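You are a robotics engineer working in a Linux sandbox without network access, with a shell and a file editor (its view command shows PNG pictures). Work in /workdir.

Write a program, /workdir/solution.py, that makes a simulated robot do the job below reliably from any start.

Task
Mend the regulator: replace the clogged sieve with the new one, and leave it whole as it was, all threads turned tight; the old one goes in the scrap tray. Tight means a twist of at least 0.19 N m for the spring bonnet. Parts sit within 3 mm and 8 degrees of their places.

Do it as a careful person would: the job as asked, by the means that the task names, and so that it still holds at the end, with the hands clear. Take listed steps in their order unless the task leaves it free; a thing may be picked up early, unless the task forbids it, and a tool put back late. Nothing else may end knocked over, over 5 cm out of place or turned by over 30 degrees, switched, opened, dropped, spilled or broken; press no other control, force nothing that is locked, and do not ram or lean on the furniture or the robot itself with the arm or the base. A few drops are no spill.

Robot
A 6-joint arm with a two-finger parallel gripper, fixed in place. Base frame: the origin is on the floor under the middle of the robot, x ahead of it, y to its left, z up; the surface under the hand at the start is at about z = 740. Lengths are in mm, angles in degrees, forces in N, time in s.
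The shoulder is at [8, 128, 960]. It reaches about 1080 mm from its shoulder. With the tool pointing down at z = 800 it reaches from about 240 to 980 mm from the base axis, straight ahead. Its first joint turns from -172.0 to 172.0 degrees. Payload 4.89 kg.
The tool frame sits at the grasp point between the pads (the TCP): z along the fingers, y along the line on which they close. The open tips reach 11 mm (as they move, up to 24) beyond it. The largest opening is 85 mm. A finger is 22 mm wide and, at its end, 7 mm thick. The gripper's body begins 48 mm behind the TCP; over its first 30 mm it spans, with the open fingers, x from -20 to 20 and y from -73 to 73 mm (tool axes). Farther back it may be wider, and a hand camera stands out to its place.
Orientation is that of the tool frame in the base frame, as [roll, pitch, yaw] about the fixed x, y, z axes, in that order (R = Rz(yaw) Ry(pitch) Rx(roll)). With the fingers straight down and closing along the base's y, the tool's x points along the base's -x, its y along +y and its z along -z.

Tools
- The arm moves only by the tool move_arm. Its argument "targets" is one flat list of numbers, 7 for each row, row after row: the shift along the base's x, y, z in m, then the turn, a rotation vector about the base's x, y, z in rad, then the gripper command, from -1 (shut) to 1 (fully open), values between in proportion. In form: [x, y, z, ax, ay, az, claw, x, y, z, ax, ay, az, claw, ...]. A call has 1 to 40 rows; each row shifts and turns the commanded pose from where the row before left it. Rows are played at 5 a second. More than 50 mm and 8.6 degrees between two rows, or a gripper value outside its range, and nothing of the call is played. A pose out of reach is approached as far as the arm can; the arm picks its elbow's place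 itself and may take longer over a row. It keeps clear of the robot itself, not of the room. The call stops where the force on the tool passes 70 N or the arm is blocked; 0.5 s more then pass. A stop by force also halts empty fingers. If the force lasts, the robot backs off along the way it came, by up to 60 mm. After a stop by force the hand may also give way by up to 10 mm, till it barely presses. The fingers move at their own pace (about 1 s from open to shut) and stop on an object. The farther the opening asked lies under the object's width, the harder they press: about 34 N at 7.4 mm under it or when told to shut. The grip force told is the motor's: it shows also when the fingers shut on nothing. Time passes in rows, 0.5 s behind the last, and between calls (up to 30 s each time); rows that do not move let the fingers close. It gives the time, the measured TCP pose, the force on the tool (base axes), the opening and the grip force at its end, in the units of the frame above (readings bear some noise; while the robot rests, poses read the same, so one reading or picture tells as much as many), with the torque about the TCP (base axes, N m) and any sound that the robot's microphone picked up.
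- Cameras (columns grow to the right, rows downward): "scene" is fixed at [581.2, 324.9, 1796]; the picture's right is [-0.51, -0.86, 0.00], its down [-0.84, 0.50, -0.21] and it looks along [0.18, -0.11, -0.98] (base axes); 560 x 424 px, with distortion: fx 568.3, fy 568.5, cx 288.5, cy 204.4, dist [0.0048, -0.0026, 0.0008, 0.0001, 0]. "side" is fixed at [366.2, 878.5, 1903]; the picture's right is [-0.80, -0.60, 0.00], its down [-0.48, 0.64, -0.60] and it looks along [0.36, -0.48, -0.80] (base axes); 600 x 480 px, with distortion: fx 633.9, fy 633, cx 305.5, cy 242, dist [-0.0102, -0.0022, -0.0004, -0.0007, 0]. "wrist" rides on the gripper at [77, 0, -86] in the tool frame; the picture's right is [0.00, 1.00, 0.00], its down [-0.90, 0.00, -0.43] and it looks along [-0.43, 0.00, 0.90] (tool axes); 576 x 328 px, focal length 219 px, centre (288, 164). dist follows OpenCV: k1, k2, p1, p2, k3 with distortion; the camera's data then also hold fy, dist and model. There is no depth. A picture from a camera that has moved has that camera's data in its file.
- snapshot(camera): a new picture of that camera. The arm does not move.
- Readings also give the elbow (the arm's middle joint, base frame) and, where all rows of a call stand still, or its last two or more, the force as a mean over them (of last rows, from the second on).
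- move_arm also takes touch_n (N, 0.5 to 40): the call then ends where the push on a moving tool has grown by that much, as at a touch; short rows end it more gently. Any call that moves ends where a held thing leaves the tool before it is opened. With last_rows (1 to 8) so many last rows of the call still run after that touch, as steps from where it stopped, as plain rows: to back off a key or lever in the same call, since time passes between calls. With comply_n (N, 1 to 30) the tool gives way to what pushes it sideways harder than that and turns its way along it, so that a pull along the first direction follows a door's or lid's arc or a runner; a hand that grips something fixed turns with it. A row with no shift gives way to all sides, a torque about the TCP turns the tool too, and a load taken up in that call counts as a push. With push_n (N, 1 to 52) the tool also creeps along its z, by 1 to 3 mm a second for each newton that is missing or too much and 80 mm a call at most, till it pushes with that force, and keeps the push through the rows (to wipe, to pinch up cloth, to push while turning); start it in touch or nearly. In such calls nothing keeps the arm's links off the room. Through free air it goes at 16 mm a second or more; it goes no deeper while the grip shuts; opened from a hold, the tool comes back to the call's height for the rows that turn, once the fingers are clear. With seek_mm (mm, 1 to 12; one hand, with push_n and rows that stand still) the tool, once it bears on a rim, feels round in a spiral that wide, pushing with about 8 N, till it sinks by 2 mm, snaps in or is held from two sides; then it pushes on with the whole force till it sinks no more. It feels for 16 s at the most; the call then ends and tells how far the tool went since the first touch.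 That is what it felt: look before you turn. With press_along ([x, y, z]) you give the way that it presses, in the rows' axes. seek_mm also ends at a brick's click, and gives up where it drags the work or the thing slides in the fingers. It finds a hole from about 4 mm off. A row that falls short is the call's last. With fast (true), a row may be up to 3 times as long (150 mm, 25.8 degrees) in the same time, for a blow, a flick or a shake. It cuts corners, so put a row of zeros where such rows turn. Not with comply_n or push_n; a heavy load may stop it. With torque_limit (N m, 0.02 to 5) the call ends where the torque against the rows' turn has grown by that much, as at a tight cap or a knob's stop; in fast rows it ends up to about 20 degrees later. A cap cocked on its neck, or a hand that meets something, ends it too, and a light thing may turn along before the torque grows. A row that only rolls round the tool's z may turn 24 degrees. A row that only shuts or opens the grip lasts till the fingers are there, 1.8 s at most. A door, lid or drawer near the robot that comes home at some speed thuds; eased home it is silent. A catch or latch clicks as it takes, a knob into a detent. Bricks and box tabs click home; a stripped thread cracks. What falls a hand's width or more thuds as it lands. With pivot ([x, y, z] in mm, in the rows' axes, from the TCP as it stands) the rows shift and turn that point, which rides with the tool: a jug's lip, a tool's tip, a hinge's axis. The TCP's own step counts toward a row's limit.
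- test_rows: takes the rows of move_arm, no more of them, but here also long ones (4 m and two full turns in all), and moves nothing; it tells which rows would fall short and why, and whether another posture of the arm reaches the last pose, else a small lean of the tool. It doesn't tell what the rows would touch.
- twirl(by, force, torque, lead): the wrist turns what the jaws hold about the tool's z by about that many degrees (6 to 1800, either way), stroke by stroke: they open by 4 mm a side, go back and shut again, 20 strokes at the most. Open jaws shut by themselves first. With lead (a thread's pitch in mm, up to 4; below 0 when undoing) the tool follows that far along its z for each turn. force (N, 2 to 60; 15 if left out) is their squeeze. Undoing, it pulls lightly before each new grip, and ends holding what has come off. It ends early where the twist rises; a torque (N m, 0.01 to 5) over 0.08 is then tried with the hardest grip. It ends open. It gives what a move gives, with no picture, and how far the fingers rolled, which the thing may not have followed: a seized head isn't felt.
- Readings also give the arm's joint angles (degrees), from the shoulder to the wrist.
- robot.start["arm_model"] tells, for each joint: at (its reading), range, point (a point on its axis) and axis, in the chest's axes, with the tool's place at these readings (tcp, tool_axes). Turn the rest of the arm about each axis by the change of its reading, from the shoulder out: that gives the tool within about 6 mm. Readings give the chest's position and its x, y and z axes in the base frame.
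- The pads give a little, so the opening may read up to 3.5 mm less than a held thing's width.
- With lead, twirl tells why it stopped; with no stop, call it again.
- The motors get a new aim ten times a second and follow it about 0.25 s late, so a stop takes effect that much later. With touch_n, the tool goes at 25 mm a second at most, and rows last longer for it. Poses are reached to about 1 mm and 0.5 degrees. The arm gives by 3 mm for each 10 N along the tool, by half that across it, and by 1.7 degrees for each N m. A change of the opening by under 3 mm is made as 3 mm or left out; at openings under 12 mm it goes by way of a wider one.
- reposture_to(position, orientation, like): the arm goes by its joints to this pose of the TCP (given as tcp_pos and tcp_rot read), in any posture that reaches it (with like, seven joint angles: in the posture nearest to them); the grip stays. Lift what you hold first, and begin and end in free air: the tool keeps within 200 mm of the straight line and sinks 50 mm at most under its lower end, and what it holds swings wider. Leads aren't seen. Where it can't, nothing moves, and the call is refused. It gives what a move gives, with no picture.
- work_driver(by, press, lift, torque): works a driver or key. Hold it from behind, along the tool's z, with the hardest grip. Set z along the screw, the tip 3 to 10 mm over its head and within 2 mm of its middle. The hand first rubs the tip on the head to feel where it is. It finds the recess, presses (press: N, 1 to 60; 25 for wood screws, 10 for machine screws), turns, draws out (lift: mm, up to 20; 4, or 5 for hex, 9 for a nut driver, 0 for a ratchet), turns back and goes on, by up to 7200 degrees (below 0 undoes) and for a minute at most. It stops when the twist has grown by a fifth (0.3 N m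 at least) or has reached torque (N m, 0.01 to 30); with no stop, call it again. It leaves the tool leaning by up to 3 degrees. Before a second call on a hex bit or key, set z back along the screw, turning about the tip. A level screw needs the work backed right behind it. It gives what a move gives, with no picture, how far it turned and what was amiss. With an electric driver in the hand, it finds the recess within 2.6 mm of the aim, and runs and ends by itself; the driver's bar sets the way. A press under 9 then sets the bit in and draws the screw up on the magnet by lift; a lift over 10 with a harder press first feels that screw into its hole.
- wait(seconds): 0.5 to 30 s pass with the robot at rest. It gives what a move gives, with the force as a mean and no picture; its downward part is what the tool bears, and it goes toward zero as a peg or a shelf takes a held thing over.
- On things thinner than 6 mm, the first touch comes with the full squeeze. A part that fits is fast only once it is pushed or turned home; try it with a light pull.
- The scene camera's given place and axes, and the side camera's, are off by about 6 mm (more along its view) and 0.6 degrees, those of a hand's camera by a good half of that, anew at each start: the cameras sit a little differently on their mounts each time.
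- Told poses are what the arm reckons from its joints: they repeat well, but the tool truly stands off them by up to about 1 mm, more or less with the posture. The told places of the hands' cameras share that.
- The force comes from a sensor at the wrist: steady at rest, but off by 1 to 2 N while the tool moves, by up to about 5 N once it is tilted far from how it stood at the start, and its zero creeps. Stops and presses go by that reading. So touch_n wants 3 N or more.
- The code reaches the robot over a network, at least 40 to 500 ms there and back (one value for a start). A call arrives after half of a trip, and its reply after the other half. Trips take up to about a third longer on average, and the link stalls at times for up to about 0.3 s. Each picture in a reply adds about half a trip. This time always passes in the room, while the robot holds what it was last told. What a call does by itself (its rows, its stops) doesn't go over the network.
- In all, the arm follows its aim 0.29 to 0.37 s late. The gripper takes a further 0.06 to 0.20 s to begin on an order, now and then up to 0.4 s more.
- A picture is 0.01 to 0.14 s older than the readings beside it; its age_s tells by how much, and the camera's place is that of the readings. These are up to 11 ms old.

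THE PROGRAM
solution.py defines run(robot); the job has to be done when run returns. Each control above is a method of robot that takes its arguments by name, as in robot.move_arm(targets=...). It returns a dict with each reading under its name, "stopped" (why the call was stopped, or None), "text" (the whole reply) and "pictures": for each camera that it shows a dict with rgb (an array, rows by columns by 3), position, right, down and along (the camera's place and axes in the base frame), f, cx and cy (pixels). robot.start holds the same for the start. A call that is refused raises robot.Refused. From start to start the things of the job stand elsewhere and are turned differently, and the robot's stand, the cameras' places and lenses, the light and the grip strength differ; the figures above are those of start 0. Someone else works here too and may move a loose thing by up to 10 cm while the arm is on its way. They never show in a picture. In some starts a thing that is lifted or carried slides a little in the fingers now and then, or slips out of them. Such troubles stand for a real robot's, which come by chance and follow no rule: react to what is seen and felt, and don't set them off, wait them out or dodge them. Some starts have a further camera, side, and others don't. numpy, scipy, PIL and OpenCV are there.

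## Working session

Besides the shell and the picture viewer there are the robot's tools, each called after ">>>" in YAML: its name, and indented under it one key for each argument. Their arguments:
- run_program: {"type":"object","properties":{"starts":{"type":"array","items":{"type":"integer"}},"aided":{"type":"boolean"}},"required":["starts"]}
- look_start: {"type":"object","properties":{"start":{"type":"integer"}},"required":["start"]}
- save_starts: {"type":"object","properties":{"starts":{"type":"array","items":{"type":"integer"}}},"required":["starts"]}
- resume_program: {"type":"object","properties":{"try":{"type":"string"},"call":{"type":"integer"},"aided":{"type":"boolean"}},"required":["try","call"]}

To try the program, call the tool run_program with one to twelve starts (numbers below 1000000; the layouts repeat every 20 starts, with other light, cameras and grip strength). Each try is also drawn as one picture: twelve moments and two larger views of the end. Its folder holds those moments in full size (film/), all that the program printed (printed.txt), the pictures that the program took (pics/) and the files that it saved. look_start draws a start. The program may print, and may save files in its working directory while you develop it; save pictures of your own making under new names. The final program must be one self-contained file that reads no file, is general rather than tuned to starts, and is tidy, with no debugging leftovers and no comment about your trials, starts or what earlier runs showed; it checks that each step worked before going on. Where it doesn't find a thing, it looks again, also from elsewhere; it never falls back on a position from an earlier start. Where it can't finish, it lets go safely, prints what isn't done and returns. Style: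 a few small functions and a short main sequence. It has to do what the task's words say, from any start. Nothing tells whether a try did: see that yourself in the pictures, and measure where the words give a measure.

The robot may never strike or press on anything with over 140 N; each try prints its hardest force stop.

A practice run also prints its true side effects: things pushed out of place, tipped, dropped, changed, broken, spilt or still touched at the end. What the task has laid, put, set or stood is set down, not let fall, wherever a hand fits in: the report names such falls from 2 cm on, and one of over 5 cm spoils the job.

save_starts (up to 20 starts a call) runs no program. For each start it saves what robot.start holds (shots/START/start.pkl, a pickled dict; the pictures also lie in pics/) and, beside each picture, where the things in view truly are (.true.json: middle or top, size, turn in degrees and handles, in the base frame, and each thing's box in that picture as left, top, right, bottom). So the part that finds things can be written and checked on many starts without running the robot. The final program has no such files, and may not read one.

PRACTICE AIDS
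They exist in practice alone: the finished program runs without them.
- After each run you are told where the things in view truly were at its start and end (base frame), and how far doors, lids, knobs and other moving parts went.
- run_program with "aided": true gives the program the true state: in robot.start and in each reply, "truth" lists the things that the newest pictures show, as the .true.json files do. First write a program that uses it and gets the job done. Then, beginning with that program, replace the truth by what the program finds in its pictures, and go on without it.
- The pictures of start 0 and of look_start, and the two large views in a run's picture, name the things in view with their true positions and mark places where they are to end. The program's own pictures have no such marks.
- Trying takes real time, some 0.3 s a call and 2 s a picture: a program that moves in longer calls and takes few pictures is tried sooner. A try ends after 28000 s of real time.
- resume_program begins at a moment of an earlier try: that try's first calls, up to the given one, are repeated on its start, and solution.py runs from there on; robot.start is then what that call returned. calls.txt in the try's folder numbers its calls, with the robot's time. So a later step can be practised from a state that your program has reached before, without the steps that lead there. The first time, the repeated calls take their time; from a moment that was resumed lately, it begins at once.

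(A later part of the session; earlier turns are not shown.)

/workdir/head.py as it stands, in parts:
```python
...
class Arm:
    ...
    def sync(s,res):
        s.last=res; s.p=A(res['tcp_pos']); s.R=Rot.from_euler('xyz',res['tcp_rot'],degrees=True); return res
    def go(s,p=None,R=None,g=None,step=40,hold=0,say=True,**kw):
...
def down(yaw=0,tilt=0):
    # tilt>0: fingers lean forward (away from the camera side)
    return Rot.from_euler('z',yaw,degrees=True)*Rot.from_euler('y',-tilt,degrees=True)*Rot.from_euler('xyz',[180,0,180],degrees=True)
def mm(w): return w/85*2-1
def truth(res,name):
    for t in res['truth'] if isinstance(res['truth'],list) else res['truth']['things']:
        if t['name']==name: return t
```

```bash
cd /workdir; ls -R runs/002_start0; cat runs/002_start0/calls.txt | cut -c1-200 | head; head -30 runs/002_start0/printed.txt; cat > mont.py <<'E'
import sys,cv2,numpy as np
# mont.py out cols scale [flip] files...
out,cols,sc=sys.argv[1],int(sys.argv[2]),float(sys.argv[3]); fs=sys.argv[4:]
flip=fs[0]=='flip'
if flip: fs=fs[1:]
ims=[]
for f in fs:
    im=cv2.imread(f)
    if flip and 'wrist' in f: im=im[::-1,::-1]
    im=cv2.resize(im,None,fx=sc,fy=sc,interpolation=cv2.INTER_CUBIC if sc>1 else cv2.INTER_AREA)
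    cv2.putText(im,'/'.join(f.split('/')[-3::2]),(3,14),0,0.45,(255,0,255),1)
    ims.append(im)
H=max(i.shape[0] for i in ims);W=max(i.shape[1] for i in ims)
ims=[cv2.copyMakeBorder(i,0,H-i.shape[0],0,W-i.shape[1],0) for i in ims]
while len(ims)%cols: ims.append(ims[0]*0)
cv2.imwrite(out,np.vstack([np.hstack(ims[i:i+cols]) for i in range(0,len(ims),cols)]))
E
python3 mont.py v/a.png 2 1.7 flip runs/002_start0/pics/*wrist.png
```

```text
runs/002_start0:
calls.txt
film
film.png
pics
printed.txt
solution.py

runs/002_start0/film:
00_0s.png
01_0s.png
02_5s.png
03_5s.png
04_11s.png
05_11s.png
06_17s.png
07_17s.png
08_22s.png
09_22s.png
10_23s.png
11_23s.png

runs/002_start0/pics:
000_scene.json
000_scene.png
000_side.json
000_side.png
000_wrist.json
000_wrist.png
003_wrist.json
003_wrist.png
006_wrist.json
006_wrist.png
008_wrist.json
008_wrist.png
011_wrist.json
011_wrist.png
013_wrist.json
013_wrist.png
015_wrist.json
015_wrist.png
020_wrist.json
020_wrist.png
023_wrist.json
023_wrist.png
1 3.0 s move_arm
2 4.9 s move_arm
3 5.2 s snapshot
4 6.8 s move_arm
5 7.0 s snapshot
6 8.7 s move_arm
7 8.9 s snapshot
8 10.5 s move_arm
9 10.8 s snapshot
10 12.6 s move_arm
[{'name': 'new sieve', 'centre': [849.0, 489.0, 762.0], 'size': [35.0, 35.0, 45.0], 'yaw': -90.0, 'tilt': 0, 'foot_top_z': [740.0, 785.0]}, {'name': 'spring bonnet', 'centre': [780.0, 290.0, 865.0], 'size': [57.0, 57.0, 104.0], 'yaw': -90.0, 'tilt': 0, 'foot_top_z': [813.0, 917.0]}, {'name': 'scrap', 'top': [750.0, 10.0, 744.0], 'size': [124.0, 94.0], 'yaw': -90.0}]
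go [ 860.  330. 1050.] {} -> {'tcp_pos': [860.8, 329.4, 1049.9], 'tcp_rot': [-179.7, 24.7, -180.0], 'contact_force': [-0.2, 1.5, -0.3], 'wrist_torque': [-0.21, -0.08, -0.08], 'gripper_width': 85.3, 'grip_force': 0.0, 'stopped': None}
time_s: 3.0
tcp_pos: [860.8, 329.4, 1049.9]
tcp_rot: [-179.7, 24.7, -180.0]
contact_force: [-0.2, 1.5, -0.3]
wrist_torque: [-0.21, -0.08, -0.08]
gripper_width: 85.3
grip_force: 0.0
joint angles: [15.3, 41.5, 0.0, 55.7, 121.1, 96.7, 14.0]
elbow: [329.9, 81.2, 1277.9]
joints allow a turn about the tool's z of: [160.0, -180.0]
chest position: [-0.0, -0.1, 960.2]
chest axes: [[1.0, 0.0, 0.0], [0.0, 1.0, 0.0], [0.0, 0.0, 1.0]]
dict_keys([])
go [ 980.  430. 1000.] {} -> {'tcp_pos': [964.4, 417.8, 1006.4], 'tcp_rot': [179.7, 29.9, 179.9], 'contact_force': [-0.3, 1.9, -0.4], 'wrist_torque': [-0.25, -0.09, -0.13], 'gripper_width': 85.3, 'grip_force': 0.0, 'stopped': None}
go [ 980.  320. 1000.] {} -> {'tcp_pos': [980.0, 320.4, 999.7], 'tcp_rot': [179.6, 29.8, 179.9], 'contact_force': [-0.1, 2.1, -0.3], 'wrist_torque': [-0.29, -0.04, -0.13], 'gripper_width': 85.3, 'grip_force': 0.0, 'stopped': None}
go [ 980.  210. 1000.] {} -> {'tcp_pos': [980.4, 209.7, 999.8], 'tcp_rot': [-179.6, 30.1, -179.6], 'contact_force': [0.0, 2.1, -0.4], 'wrist_torque': [-0.29, -0.06, -0.14], 'gripper_width': 85.3, 'grip_force': 0.2, 'stopped': None}
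go [950. 210. 910.] {} -> {'tcp_pos': [950.1, 209.9, 910.4], 'tcp_rot': [-180.0, 30.3, -179.8], 'contact_force': [0.4, 1.3, -0.7], 'wrist_torque': [-0.19, -0.02, -0.07], 'gripper_width': 85.3, 'grip_force': 0.1, 'stopped': None}
go [950. 320. 910.] {} -> {'tcp_pos': [949.8, 320.1, 910.4], 'tcp_rot': [179.7, 29.8, 179.5], 'contact_force': [-0.1, 1.4, -0.6], 'wrist_torque': [-0.21, -0.07, -0.1], 'gripper_width': 85.3, 'grip_force': 0.1, 'stopped': None}
go [950. 430. 910.] {} -> {'tcp_pos': [949.8, 429.7, 909.7], 'tcp_rot': [-179.6, 29.9, -179.7], 'contact_force': [0.2, 1.2, -0.8], 'wrist_torque': [-0.18, -0.07, -0.07], 'gripper_width': 85.3, 'grip_force': 0.1, 'stopped': None}
go [ 900.  430. 1050.] {} -> {'tcp_pos': [900.0, 430.2, 1050.2], 'tcp_rot': [179.9, 30.2, 179.8], 'contact_force': [0.7, 1.5, -0.7], 'wrist_torque': [-0.21, 0.02, -0.1], 'gripper_width': 85.3, 'grip_force': 0.0, 'stopped': None}
go [ 680.  290. 1050.] {} -> {'tcp_pos': [680.4, 290.4, 1050.2], 'tcp_rot': [179.8, 0.2, 179.8], 'contact_force': [0.1, 0.3, 0.0], 'wrist_torque': [-0.05, 0.03, 0.01], 'gripper_width': 85.3, 'grip_force': 0.1, 'stopped': None}
go [700. 290. 900.] {} -> {'tcp_pos': [700.2, 289.7, 900.5], 'tcp_rot': [-179.9, 29.6, -179.8], 'contact_force': [0.3, 1.7, -0.5], 'wrist_torque': [-0.23, -0.03, -0.09], 'gripper_width': 85.3, 'grip_force': 0.0, 'stopped': None}
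go [700. 290. 840.] {} -> {'tcp_pos': [700.8, 290.4, 839.7], 'tcp_rot': [-179.7, 45.3, -179.7], 'contact_force': [-0.4, 2.4, -0.5], 'wrist_torque': [-0.28, -0.12, -0.22], 'gripper_width': 85.3, 'grip_force': 0.0, 'stopped': None}
```

View /workdir/v/a.png

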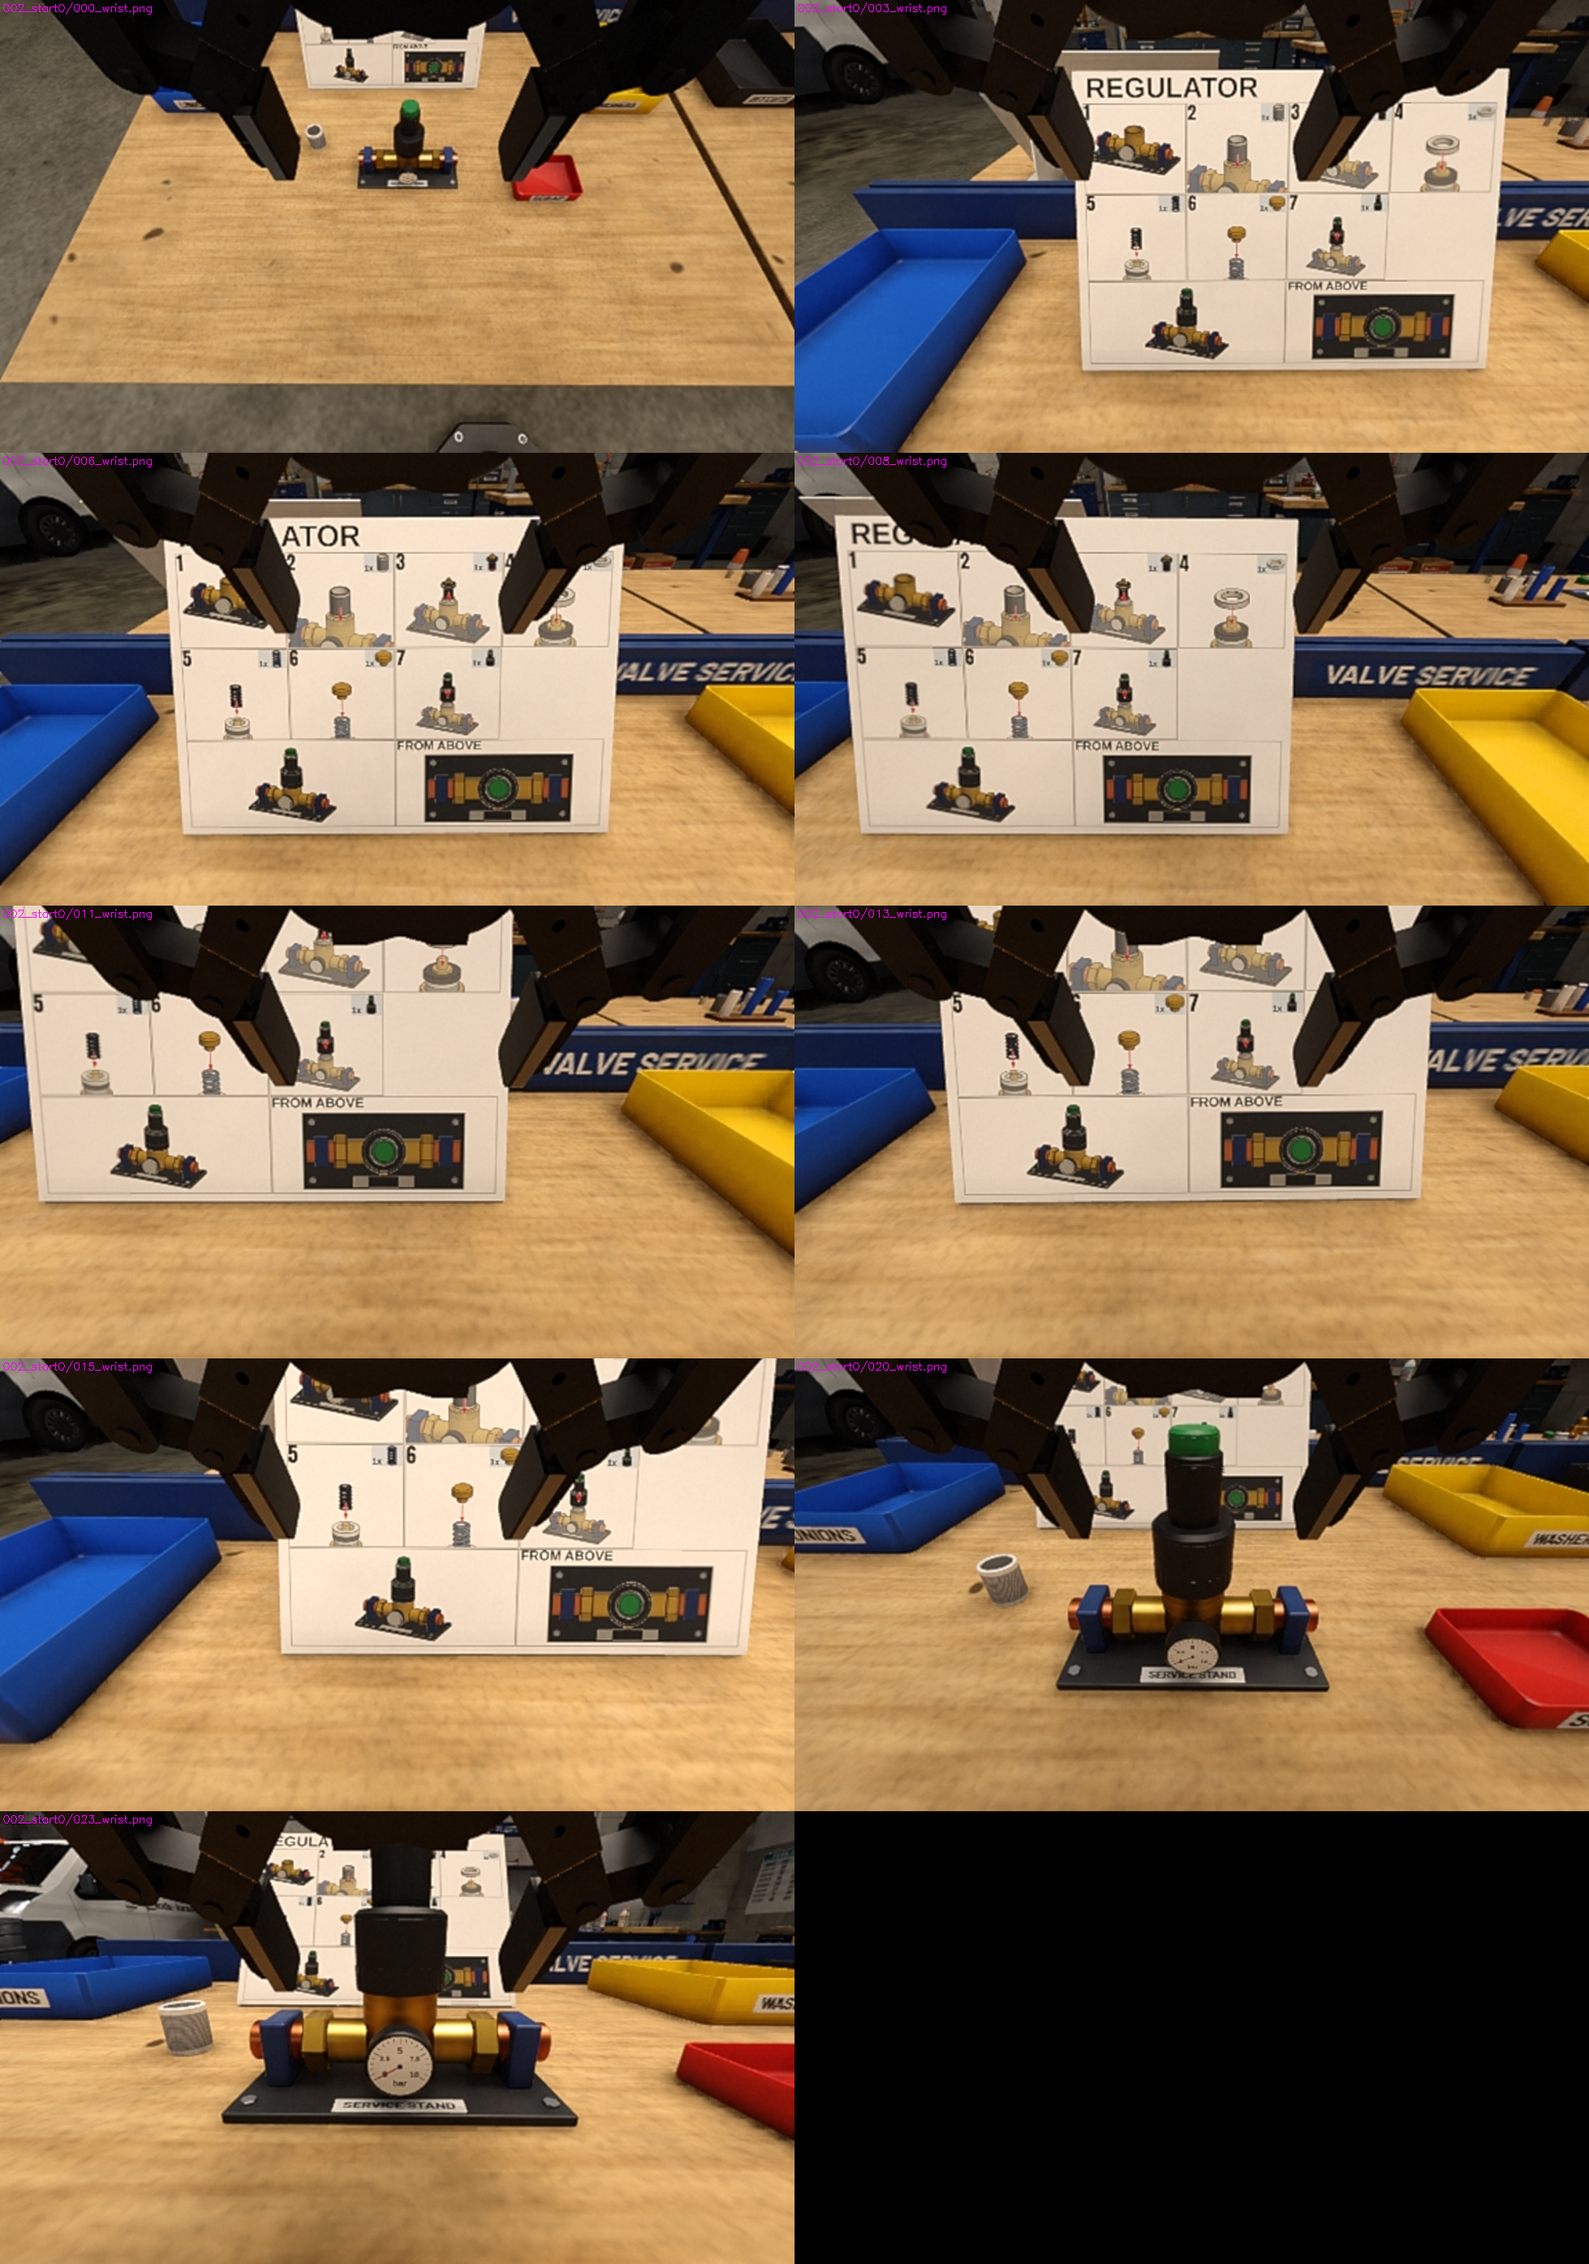

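```bash
cd /workdir; cat head.py > solution.py; cat >> solution.py <<'E'
def run(robot):
    a=Arm(robot)
    b=truth(robot.start,'spring bonnet'); x,y,_=b['centre']
    a.go([x,y,1000],down(0),hold=1)
    robot.snapshot(camera='wrist')
    a.go([x,y,884],down(0),g=mm(60),hold=2)
    robot.snapshot(camera='wrist')
    a.go(g=mm(30),hold=5)
    for i in range(3):
        r=a.sync(robot.twirl(by=-1080,force=30,lead=-2))
        print(r['text'])
        print({k:v for k,v in r.items() if k not in ('text','pictures','truth')})
        s=robot.snapshot(camera='wrist'); print(s['truth'])
        if r['grip_force']>3: break
E
```

```text
(no output)
```

>>> run_program:
  starts: [6]
  aided: true

```text
start 6: the program ran to its end; ended at 125 s after 9 calls; force stops 0; side effects: pr bonnet is still touched; picture: runs/003_start6/film.png
truly, at the start (base frame, mm): new sieve middle [483.0, 246.0, 762.0], turned -130.0 degrees; spring bonnet middle [680.0, 290.0, 865.0], turned -90.0 degrees; scrap top [650.0, 10.0, 744.0], turned -90.0 degrees
truly, at the end (base frame, mm): new sieve middle [483.0, 246.0, 762.0], turned -130.0 degrees; spring bonnet middle [680.0, 290.0, 877.0], turned 70.0 degrees; scrap top [650.0, 10.0, 744.0], turned -90.0 degrees; regulator leaflet middle [909.0, 362.0, 873.0], turned -82.0 degrees; scrap tray middle [650.0, 10.0, 755.0], turned -90.0 degrees
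 [13.9, 32.4, 0.0, 86.4, 118.9, 90.2, -147.0], 'elbow': [278.8, 60.9, 1318.9], 'chest position': [-0.1, -0.0, 960.2], 'chest axes': [[1.0, 0.0, 0.0], [0.0, 1.0, 0.0], [0.0, 0.0, 1.0]], 'fingers rolled': -701.0, 'strokes': 6}
[{'name': 'new sieve', 'centre': [483.0, 246.0, 762.0], 'size': [35.0, 35.0, 45.0], 'yaw': -130.0, 'tilt': 0, 'foot_top_z': [740.0, 785.0]}, {'name': 'spring bonnet', 'centre': [680.0, 290.0, 869.0], 'size': [57.0, 57.0, 104.0], 'yaw': -109.0, 'tilt': 0, 'foot_top_z': [817.0, 921.0]}, {'name': 'scrap', 'top': [650.0, 10.0, 744.0], 'size': [124.0, 94.0], 'yaw': -90.0}, {'name': 'regulator leaflet', 'centre': [909.0, 362.0, 873.0], 'size': [420.0, 193.0, 265.0], 'yaw': -82.0, 'tilt': 0, 'foot_top_z': [740.0, 1005.0]}, {'name': 'scrap tray', 'centre': [650.0, 10.0, 755.0], 'size': [130.0, 100.0, 30.0], 'yaw': -90.0, 'tilt': 0, 'foot_top_z': [740.0, 770.0]}]
time_s: 124.3
tcp_pos: [679.7, 290.6, 896.8]
tcp_rot: [-179.6, 0.1, -19.5]
contact_force: [0.5, 0.3, -1.8]
wrist_torque: [-0.03, 0.06, 0.0]
gripper_width: 34.8
grip_force: 30.4
joint angles: [13.7, 31.7, 0.0, 86.0, 117.9, 89.6, -146.8]
elbow: [275.9, 59.9, 1321.0]
chest position: [-0.1, -0.0, 960.2]
chest axes: [[1.0, 0.0, 0.0], [0.0, 1.0, 0.0], [0.0, 0.0, 1.0]]
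fingers rolled: -540.0
strokes: 4
stopped: it has come off its thread and is still held
{'stopped': 'it has come off its thread and is still held', 'time_s': 124.3, 'tcp_pos': [679.7, 290.6, 896.8], 'tcp_rot': [-179.6, 0.1, -19.5], 'contact_force': [0.5, 0.3, -1.8], 'wrist_torque': [-0.03, 0.06, 0.0], 'gripper_width': 34.8, 'grip_force': 30.4, 'joint angles': [13.7, 31.7, 0.0, 86.0, 117.9, 89.6, -146.8], 'elbow': [275.9, 59.9, 1321.0], 'chest position': [-0.1, -0.0, 960.2], 'chest axes': [[1.0, 0.0, 0.0], [0.0, 1.0, 0.0], [0.0, 0.0, 1.0]], 'fingers rolled': -540.0, 'strokes': 4}
[{'name': 'new sieve', 'centre': [483.0, 246.0, 762.0], 'size': [35.0, 35.0, 45.0], 'yaw': -130.0, 'tilt': 0, 'foot_top_z': [740.0, 785.0]}, {'name': 'spring bonnet', 'centre': [680.0, 290.0, 877.0], 'size': [57.0, 57.0, 104.0], 'yaw': 70.0, 'tilt': 0, 'foot_top_z': [824.0, 929.0]}, {'name': 'scrap', 'top': [650.0, 10.0, 744.0], 'size': [124.0, 94.0], 'yaw': -90.0}, {'name': 'regulator leaflet', 'centre': [909.0, 362.0, 873.0], 'size': [420.0, 193.0, 265.0], 'yaw': -82.0, 'tilt': 0, 'foot_top_z': [740.0, 1005.0]}, {'name': 'scrap tray', 'centre': [650.0, 10.0, 755.0], 'size': [130.0, 100.0, 30.0], 'yaw': -90.0, 'tilt': 0, 'foot_top_z': [740.0, 770.0]}]
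```

```bash
cd /workdir; grep -v "^\[{\|^{\|chest\|elbow" runs/003_start6/printed.txt | cut -c1-260; grep -o "spring bonnet[^}]*" runs/003_start6/printed.txt; cat runs/003_start6/calls.txt; python3 mont.py v/a.png 2 1.3 flip runs/003_start6/pics/*wrist.png
```

```text
go [ 680.  290. 1000.] {} -> {'tcp_pos': [679.1, 291.0, 1000.6], 'tcp_rot': [-179.9, -0.1, 180.0], 'contact_force': [0.6, -0.2, -0.4], 'wrist_torque': [0.01, 0.05, 0.0], 'gripper_width': 85.2, 'grip_force': 0.1, 'stopped': None}
go [680. 290. 884.] {} -> {'tcp_pos': [680.5, 290.1, 883.7], 'tcp_rot': [-179.9, 0.0, 180.0], 'contact_force': [-0.1, -0.4, 0.2], 'wrist_torque': [0.05, -0.03, 0.02], 'gripper_width': 60.3, 'grip_force': 0.0, 'stopped': None}
go [680.5 290.1 883.7] {} -> {'tcp_pos': [680.6, 290.4, 884.5], 'tcp_rot': [180.0, 0.1, 180.0], 'contact_force': [2.1, 2.4, 2.3], 'wrist_torque': [0.09, 0.06, -0.02], 'gripper_width': 34.8, 'grip_force': 17.5, 'stopped': None}
time_s: 74.2
tcp_pos: [680.3, 290.4, 888.8]
tcp_rot: [179.9, -0.2, -19.2]
contact_force: [-0.8, -0.1, -0.2]
mean force: [-0.49, 0.12, -0.01]
wrist_torque: [0.03, -0.13, -0.01]
gripper_width: 51.9
grip_force: 0.0
joint angles: [13.9, 32.4, 0.0, 86.4, 118.9, 90.2, -147.0]
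fingers rolled: -701.0
strokes: 6
time_s: 124.3
tcp_pos: [679.7, 290.6, 896.8]
tcp_rot: [-179.6, 0.1, -19.5]
contact_force: [0.5, 0.3, -1.8]
wrist_torque: [-0.03, 0.06, 0.0]
gripper_width: 34.8
grip_force: 30.4
joint angles: [13.7, 31.7, 0.0, 86.0, 117.9, 89.6, -146.8]
fingers rolled: -540.0
strokes: 4
stopped: it has come off its thread and is still held
spring bonnet', 'centre': [680.0, 290.0, 869.0], 'size': [57.0, 57.0, 104.0], 'yaw': -109.0, 'tilt': 0, 'foot_top_z': [817.0, 921.0]
spring bonnet', 'centre': [680.0, 290.0, 877.0], 'size': [57.0, 57.0, 104.0], 'yaw': 70.0, 'tilt': 0, 'foot_top_z': [824.0, 929.0]
1 4.0 s move_arm
2 4.1 s snapshot
3 6.0 s move_arm
4 6.1 s snapshot
5 8.8 s move_arm
6 74.2 s twirl
7 74.3 s snapshot
8 124.3 s twirl
9 124.4 s snapshot
```

View /workdir/v/a.png

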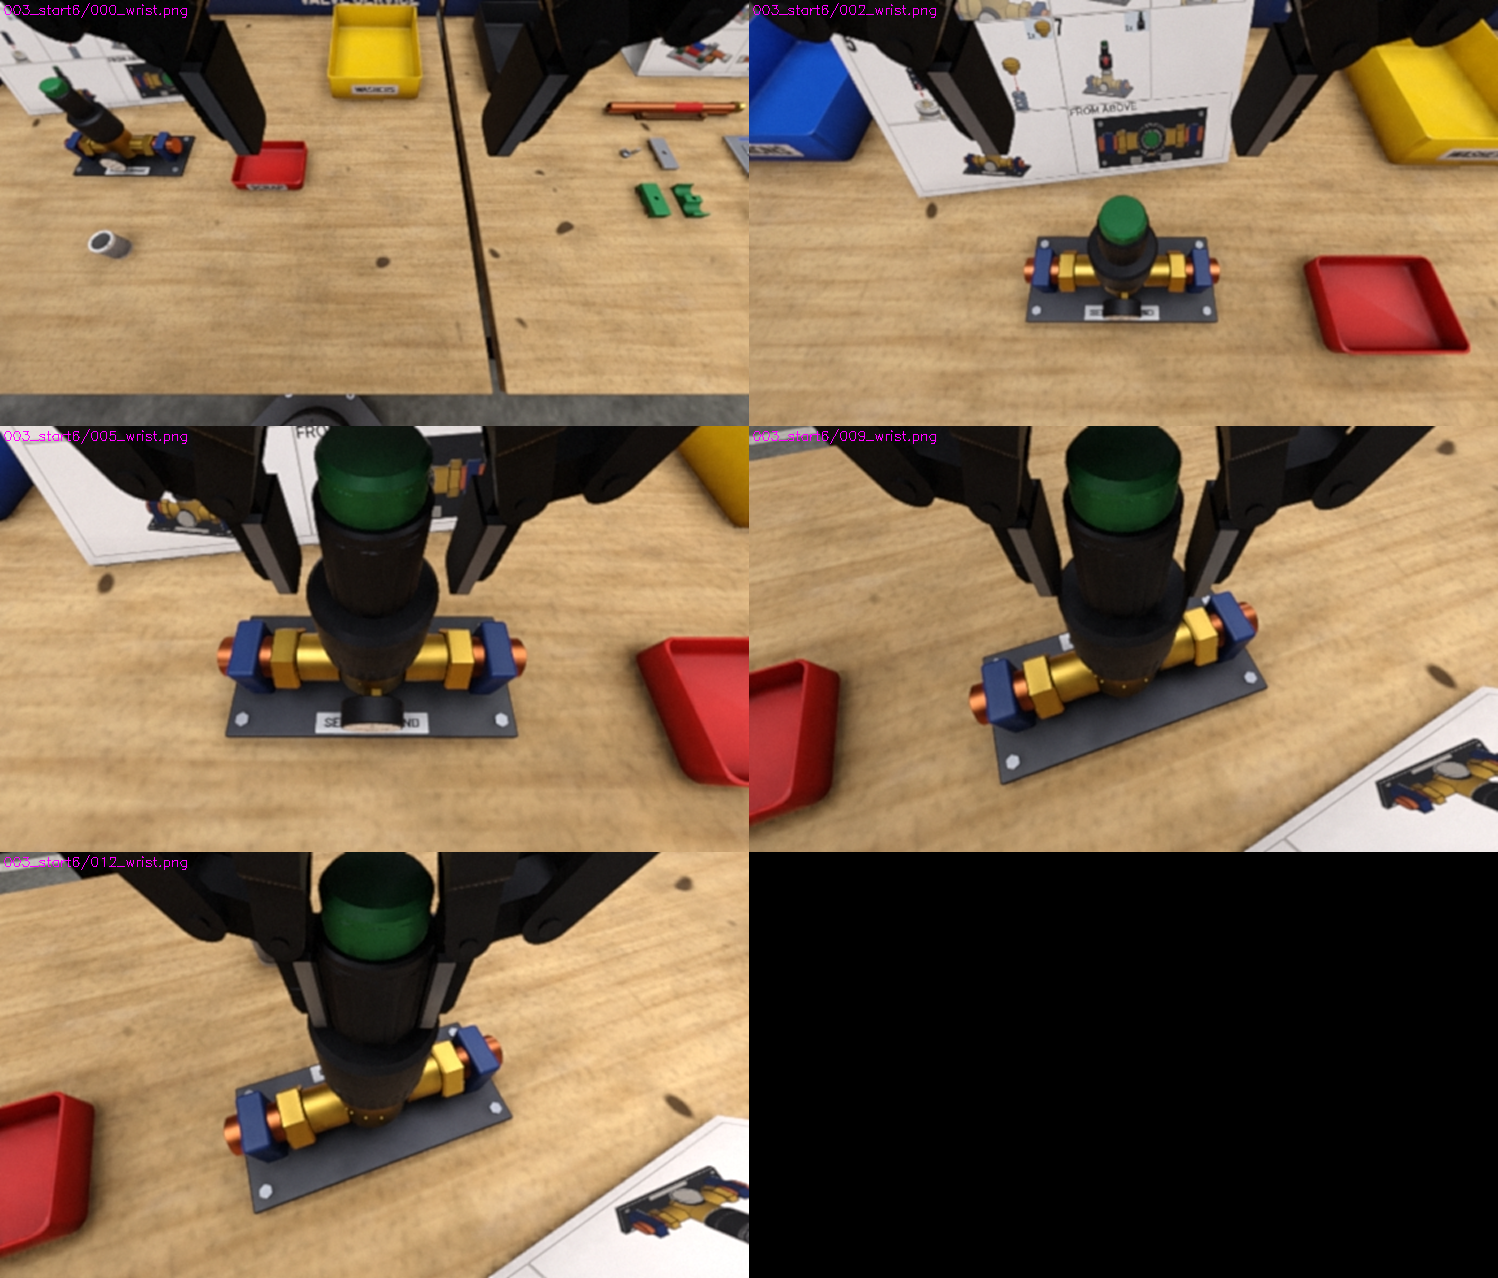

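```bash
cd /workdir; cat >> head.py <<'E'
def show(robot,cam='wrist',skip=('scrap','regulator leaflet','scrap tray')):
    s=robot.snapshot(camera=cam)
    for t in s.get('truth',[]):
        if t['name'] not in skip: print('   T',t)
    return s
E
cat head.py > solution.py; cat >> solution.py <<'E'
def run(robot):
    a=Arm(robot); a.g=mm(27)
    x,y=680,290
    for z in (910,930,950,970,1010):
        a.go([x,y,z],step=5)
    show(robot); show(robot,'side')
    a.go([x-100,y,1010],down(90))
    a.go([x-160,y+130,1010],down(0))
    a.go([x-160,y+130,825])
    a.go([x-160,y+130,800],touch_n=5,step=2)
    a.go(g=1,hold=3)
    a.go([x-160,y+130,1000])
    a.go([x,y,1000]); show(robot)
    a.go([x,y,940]); show(robot)
    a.go([x-60,y,940],down(0,0))
    a.go([x-20,y,900],down(0,30)); show(robot)
    a.go([x-60,y,870],down(0,55))
    a.go([x-10,y,860],down(0,55)); show(robot)
    a.go([x-60,y,870],down(0,55))
    a.go([x-60,y,1000],down(0,0))
E
```

```text
(no output)
```

>>> resume_program:
  try: "003_start6"
  call: 9
  aided: true

```text
start 6: the program ran to its end; ended at 162 s after 25 calls; force stops 0; side effects: none; picture: runs/004_start6/film.png
truly, at the start (base frame, mm): new sieve middle [483.0, 246.0, 762.0], turned -130.0 degrees; spring bonnet middle [680.0, 290.0, 865.0], turned -90.0 degrees; scrap top [650.0, 10.0, 744.0], turned -90.0 degrees
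truly, at the end (base frame, mm): new sieve middle [483.0, 246.0, 762.0], turned -130.0 degrees; valve cartridge middle [680.0, 290.0, 830.0], turned -90.0 degrees; slip ring middle [680.0, 290.0, 849.0], turned -90.0 degrees; valve spring middle [680.0, 290.0, 868.0], turned -90.0 degrees; spring plate middle [680.0, 290.0, 888.0], turned -90.0 degrees; spring bonnet middle [518.0, 404.0, 792.0], turned -90.0 degrees; clogged sieve middle [680.0, 290.0, 814.0], turned -90.0 degrees; scrap top [650.0, 10.0, 744.0], turned -90.0 degrees; regulator leaflet middle [909.0, 362.0, 873.0], turned -82.0 degrees; scrap tray middle [650.0, 10.0, 755.0], turned -90.0 degrees
e spring', 'centre': [680.0, 290.0, 868.0], 'size': [19.0, 19.0, 40.0], 'yaw': -90.0, 'tilt': 0, 'foot_top_z': [848.0, 888.0]}
   T {'name': 'spring plate', 'centre': [680.0, 290.0, 888.0], 'size': [24.0, 24.0, 17.0], 'yaw': -90.0, 'tilt': 0, 'foot_top_z': [880.0, 897.0]}
   T {'name': 'spring bonnet', 'centre': [518.0, 404.0, 792.0], 'size': [57.0, 57.0, 104.0], 'yaw': -90.0, 'tilt': 0, 'foot_top_z': [740.0, 844.0]}
   T {'name': 'clogged sieve', 'centre': [680.0, 290.0, 814.0], 'size': [35.0, 35.0, 45.0], 'yaw': -90.0, 'tilt': 0, 'foot_top_z': [792.0, 837.0]}
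go [620. 290. 870.] {} -> {'tcp_pos': [619.9, 290.1, 869.5], 'tcp_rot': [-179.7, 54.9, -179.4], 'contact_force': [-1.4, 1.4, 2.5], 'wrist_torque': [-0.17, 0.17, -0.2], 'gripper_width': 84.9, 'grip_force': 0.1, 'stopped': None}
go [670. 290. 860.] {} -> {'tcp_pos': [670.2, 289.8, 859.3], 'tcp_rot': [179.7, 55.2, 179.5], 'contact_force': [-1.7, 1.4, 2.4], 'wrist_torque': [-0.19, 0.15, -0.21], 'gripper_width': 84.9, 'grip_force': 0.1, 'stopped': None}
   T {'name': 'new sieve', 'centre': [483.0, 246.0, 762.0], 'size': [35.0, 35.0, 45.0], 'yaw': -130.0, 'tilt': 0, 'foot_top_z': [740.0, 785.0]}
   T {'name': 'valve cartridge', 'centre': [680.0, 290.0, 830.0], 'size': [41.0, 41.0, 60.0], 'yaw': -90.0, 'tilt': 0, 'foot_top_z': [800.0, 860.0]}
   T {'name': 'slip ring', 'centre': [680.0, 290.0, 849.0], 'size': [41.0, 41.0, 8.0], 'yaw': -90.0, 'tilt': 0, 'foot_top_z': [845.0, 853.0]}
   T {'name': 'valve spring', 'centre': [680.0, 290.0, 868.0], 'size': [19.0, 19.0, 40.0], 'yaw': -90.0, 'tilt': 0, 'foot_top_z': [848.0, 888.0]}
   T {'name': 'spring plate', 'centre': [680.0, 290.0, 888.0], 'size': [24.0, 24.0, 17.0], 'yaw': -90.0, 'tilt': 0, 'foot_top_z': [880.0, 897.0]}
   T {'name': 'spring bonnet', 'centre': [518.0, 404.0, 792.0], 'size': [57.0, 57.0, 104.0], 'yaw': -90.0, 'tilt': 0, 'foot_top_z': [740.0, 844.0]}
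   T {'name': 'clogged sieve', 'centre': [680.0, 290.0, 814.0], 'size': [35.0, 35.0, 45.0], 'yaw': -90.0, 'tilt': 0, 'foot_top_z': [792.0, 837.0]}
go [620. 290. 870.] {} -> {'tcp_pos': [619.9, 289.8, 870.4], 'tcp_rot': [-179.7, 55.0, -179.5], 'contact_force': [-0.8, 1.5, 2.0], 'wrist_torque': [-0.16, 0.17, -0.22], 'gripper_width': 84.9, 'grip_force': 0.0, 'stopped': None}
go [ 620.  290. 1000.] {} -> {'tcp_pos': [619.6, 289.9, 1000.1], 'tcp_rot': [-179.8, 0.2, 179.5], 'contact_force': [0.8, 0.0, -0.5], 'wrist_torque': [0.02, 0.11, -0.01], 'gripper_width': 84.9, 'grip_force': 0.0, 'stopped': None}
```

```bash
cd /workdir; grep  "^go" runs/004_start6/printed.txt | cut -c1-230 | sed "s/'//g; s/contact_//; s/wrist_//; s/gripper_//" | head -14; cat runs/004_start6/calls.txt | tr '\n' ';'; ls runs/004_start6/pics/*.png;  python3 mont.py v/a.png 2 1.7 flip $(ls runs/004_start6/pics/*wrist.png | tail -4)
```

```text
go [680. 290. 910.] {} -> {tcp_pos: [679.3, 289.8, 910.2], tcp_rot: [-179.6, 0.1, -19.5], force: [0.0, 0.4, -1.6], torque: [-0.06, 0.02, 0.0], width: 34.8, grip_force: 29.9, stopped: None}
go [680. 290. 930.] {} -> {tcp_pos: [680.2, 290.0, 929.9], tcp_rot: [-179.6, 0.1, -19.5], force: [0.3, 0.6, -0.8], torque: [-0.08, 0.05, -0.01], width: 34.8, grip_force: 29.8, stopped: None}
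go [680. 290. 950.] {} -> {tcp_pos: [680.0, 290.1, 950.0], tcp_rot: [-179.6, 0.1, -19.5], force: [0.8, 0.2, -1.7], torque: [-0.02, 0.11, -0.01], width: 34.8, grip_force: 29.5, stopped: None}
go [680. 290. 970.] {} -> {tcp_pos: [680.2, 290.2, 969.8], tcp_rot: [-179.6, 0.1, -19.5], force: [0.7, 0.0, -1.0], torque: [0.0, 0.1, -0.02], width: 34.8, grip_force: 30.0, stopped: None}
go [ 680.  290. 1010.] {} -> {tcp_pos: [680.2, 290.0, 1010.7], tcp_rot: [-179.6, 0.1, -19.5], force: [0.5, 0.3, -1.0], torque: [-0.02, 0.06, -0.02], width: 34.8, grip_force: 30.0, stopped: None}
go [ 580.  290. 1010.] {} -> {tcp_pos: [580.4, 290.2, 1009.1], tcp_rot: [179.9, 0.1, -89.9], force: [0.8, 0.5, -0.9], torque: [-0.05, 0.09, 0.0], width: 34.8, grip_force: 29.0, stopped: None}
go [ 520.  420. 1010.] {} -> {tcp_pos: [520.4, 419.8, 1010.7], tcp_rot: [-179.9, -0.2, -180.0], force: [0.4, -0.2, -0.7], torque: [0.04, 0.03, 0.0], width: 34.8, grip_force: 29.9, stopped: None}
go [520. 420. 825.] {} -> {tcp_pos: [520.1, 418.9, 825.4], tcp_rot: [-179.9, -0.2, 179.9], force: [0.4, 0.2, 0.0], torque: [-0.02, 0.05, 0.0], width: 34.8, grip_force: 30.4, stopped: None}
go [520. 420. 800.] {touch_n: 5} -> {tcp_pos: [519.9, 420.3, 812.8], tcp_rot: [-179.9, -0.1, 179.9], force: [0.1, 0.9, 0.4], torque: [-0.11, -0.05, 0.0], width: 34.8, grip_force: 29.9, stopped
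go [519.9 420.3 812.8] {} -> {tcp_pos: [519.9, 420.3, 812.5], tcp_rot: [-179.9, -0.1, 179.9], force: [0.1, 0.5, 0.8], torque: [-0.06, 0.01, -0.01], width: 84.9, grip_force: 0.1, stopped: None}
go [ 520.  420. 1000.] {} -> {tcp_pos: [519.4, 419.8, 1000.4], tcp_rot: [-179.9, -0.1, 179.9], force: [0.2, 0.2, -0.2], torque: [-0.02, 0.01, -0.01], width: 84.9, grip_force: 0.1, stopped: None}
go [ 680.  290. 1000.] {} -> {tcp_pos: [681.1, 289.9, 1000.1], tcp_rot: [-180.0, -0.2, 179.9], force: [0.5, 0.4, -0.3], torque: [-0.06, 0.06, 0.0], width: 84.9, grip_force: 0.0, stopped: None}
go [680. 290. 940.] {} -> {tcp_pos: [679.5, 289.9, 939.9], tcp_rot: [-179.9, -0.1, 179.9], force: [0.1, 0.4, 0.3], torque: [-0.05, 0.01, 0.02], width: 84.9, grip_force: 0.1, stopped: None}
go [620. 290. 940.] {} -> {tcp_pos: [620.3, 290.5, 940.1], tcp_rot: [-179.9, 0.0, 179.9], force: [0.5, 0.4, 0.0], torque: [-0.03, 0.08, 0.01], width: 84.9, grip_force: 0.1, stopped: None}
1 4.0 s move_arm;2 4.1 s snapshot;3 6.0 s move_arm;4 6.1 s snapshot;5 8.8 s move_arm;6 74.2 s twirl;7 74.3 s snapshot;8 124.3 s twirl;9 124.4 s snapshot;10 125.9 s move_arm;11 127.5 s move_arm;12 129.3 s move_arm;13 131.2 s move_arm;14 133.8 s move_arm;15 133.9 s snapshot;16 134.1 s snapshot;17 136.9 s move_arm;18 140.2 s move_arm;19 142.1 s move_arm;20 144.5 s move_arm;21 146.9 s move_arm;22 148.9 s move_arm;23 150.9 s move_arm;24 151.1 s snapshot;25 152.3 s move_arm;26 152.5 s snapshot;27 153.8 s move_arm;28 155.4 s move_arm;29 155.5 s snapshot;30 157.2 s move_arm;31 158.4 s move_arm;32 158.5 s snapshot;33 159.8 s move_arm;34 162.0 s move_arm;runs/004_start6/pics/013_wrist.png
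runs/004_start6/pics/020_wrist.png
runs/004_start6/pics/021_side.png
runs/004_start6/pics/031_wrist.png
runs/004_start6/pics/033_wrist.png
runs/004_start6/pics/036_wrist.png
runs/004_start6/pics/040_wrist.png
```

View /workdir/v/a.png

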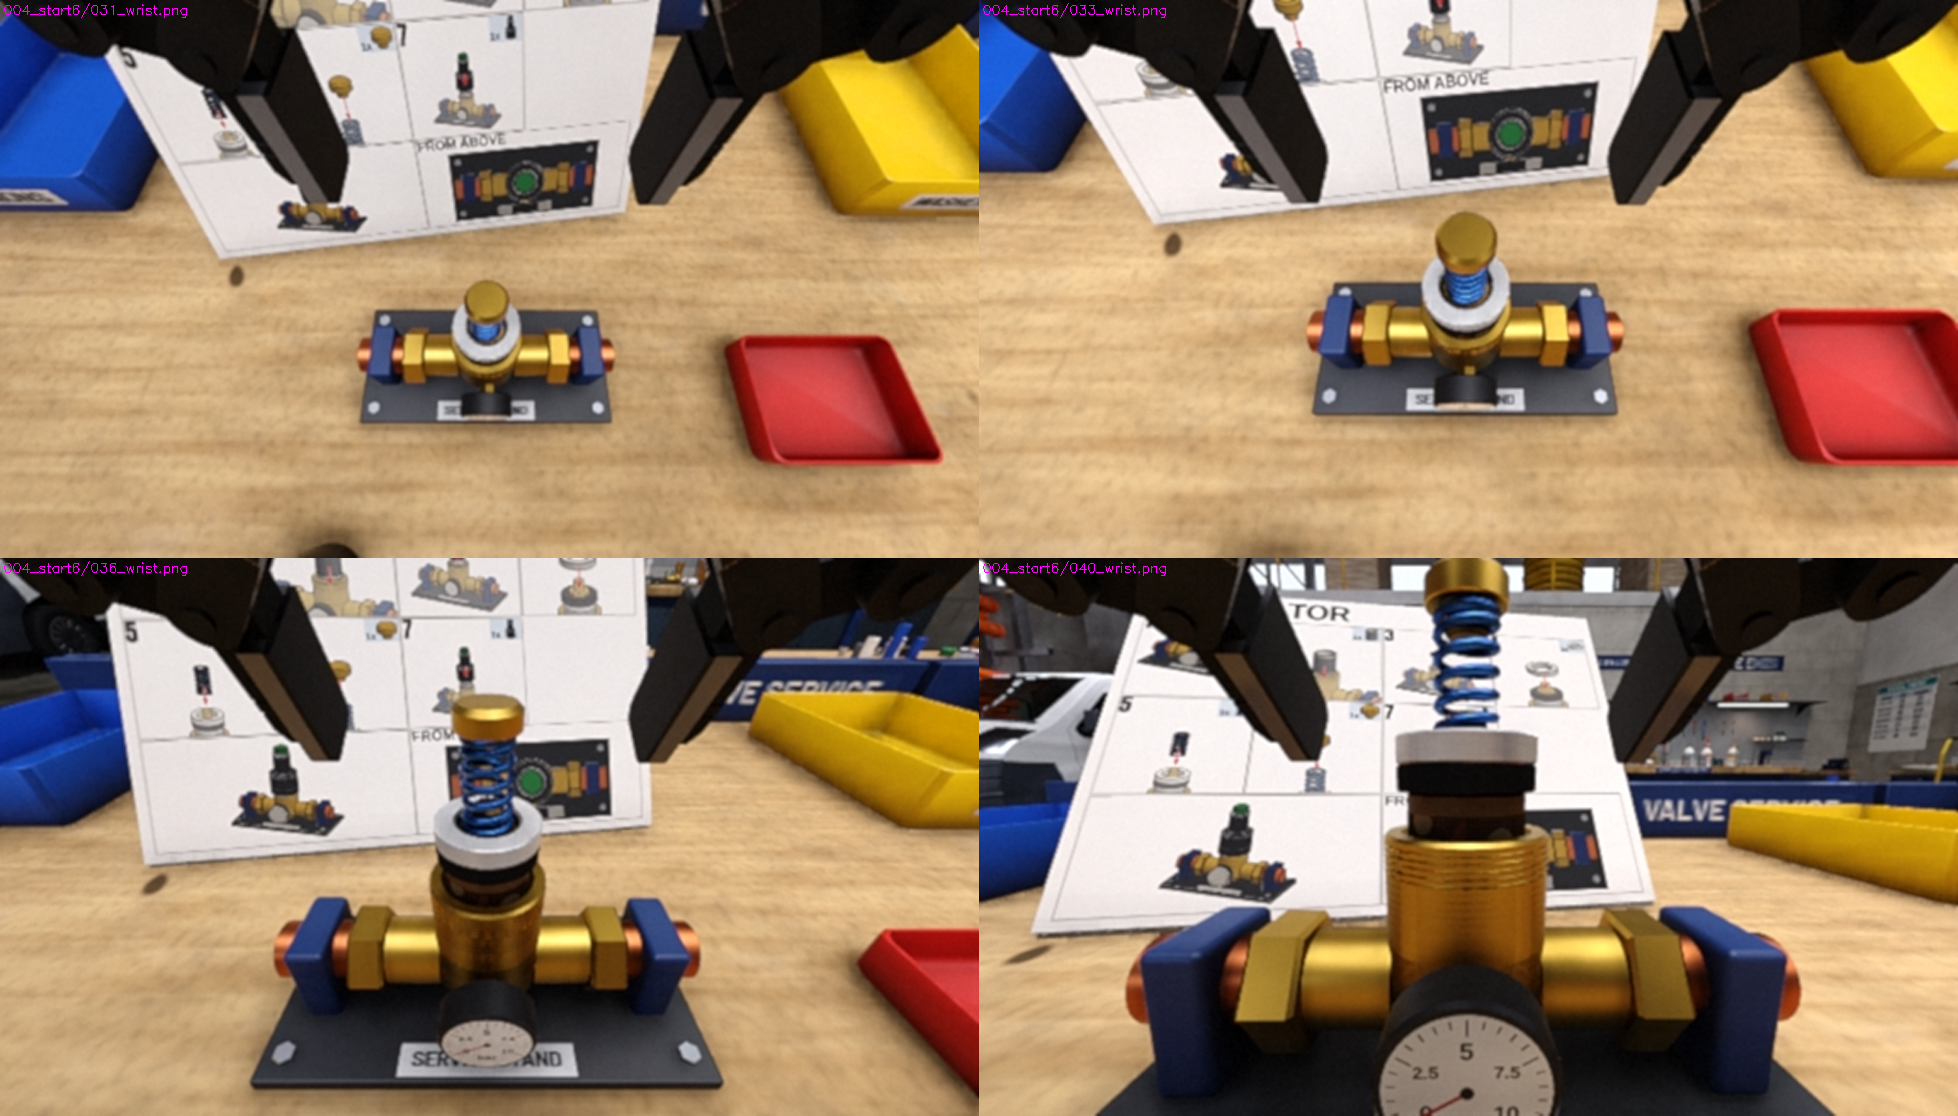

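```bash
cd /workdir; grep  "bonnet" runs/004_start6/printed.txt | cut -c1-200; grep "^go" runs/004_start6/printed.txt | sed -n 9p
```

```text
   T {'name': 'spring bonnet', 'centre': [681.0, 290.0, 991.0], 'size': [57.0, 57.0, 104.0], 'yaw': 70.0, 'tilt': 0, 'foot_top_z': [938.0, 1043.0]}
   T {'name': 'spring bonnet', 'centre': [681.0, 290.0, 991.0], 'size': [57.0, 57.0, 104.0], 'yaw': 70.0, 'tilt': 0, 'foot_top_z': [938.0, 1043.0]}
   T {'name': 'spring bonnet', 'centre': [518.0, 404.0, 792.0], 'size': [57.0, 57.0, 104.0], 'yaw': -90.0, 'tilt': 0, 'foot_top_z': [740.0, 844.0]}
   T {'name': 'spring bonnet', 'centre': [518.0, 404.0, 792.0], 'size': [57.0, 57.0, 104.0], 'yaw': -90.0, 'tilt': 0, 'foot_top_z': [740.0, 844.0]}
   T {'name': 'spring bonnet', 'centre': [518.0, 404.0, 792.0], 'size': [57.0, 57.0, 104.0], 'yaw': -90.0, 'tilt': 0, 'foot_top_z': [740.0, 844.0]}
   T {'name': 'spring bonnet', 'centre': [518.0, 404.0, 792.0], 'size': [57.0, 57.0, 104.0], 'yaw': -90.0, 'tilt': 0, 'foot_top_z': [740.0, 844.0]}
go [520. 420. 800.] {'touch_n': 5} -> {'tcp_pos': [519.9, 420.3, 812.8], 'tcp_rot': [-179.9, -0.1, 179.9], 'contact_force': [0.1, 0.9, 0.4], 'wrist_torque': [-0.11, -0.05, 0.0], 'gripper_width': 34.8, 'grip_force': 29.9, 'stopped': "stopped in row 9: the force on the tool changed by as much as was asked; the commanded pose now lies on the row's line, as far along as the tool got"}
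```

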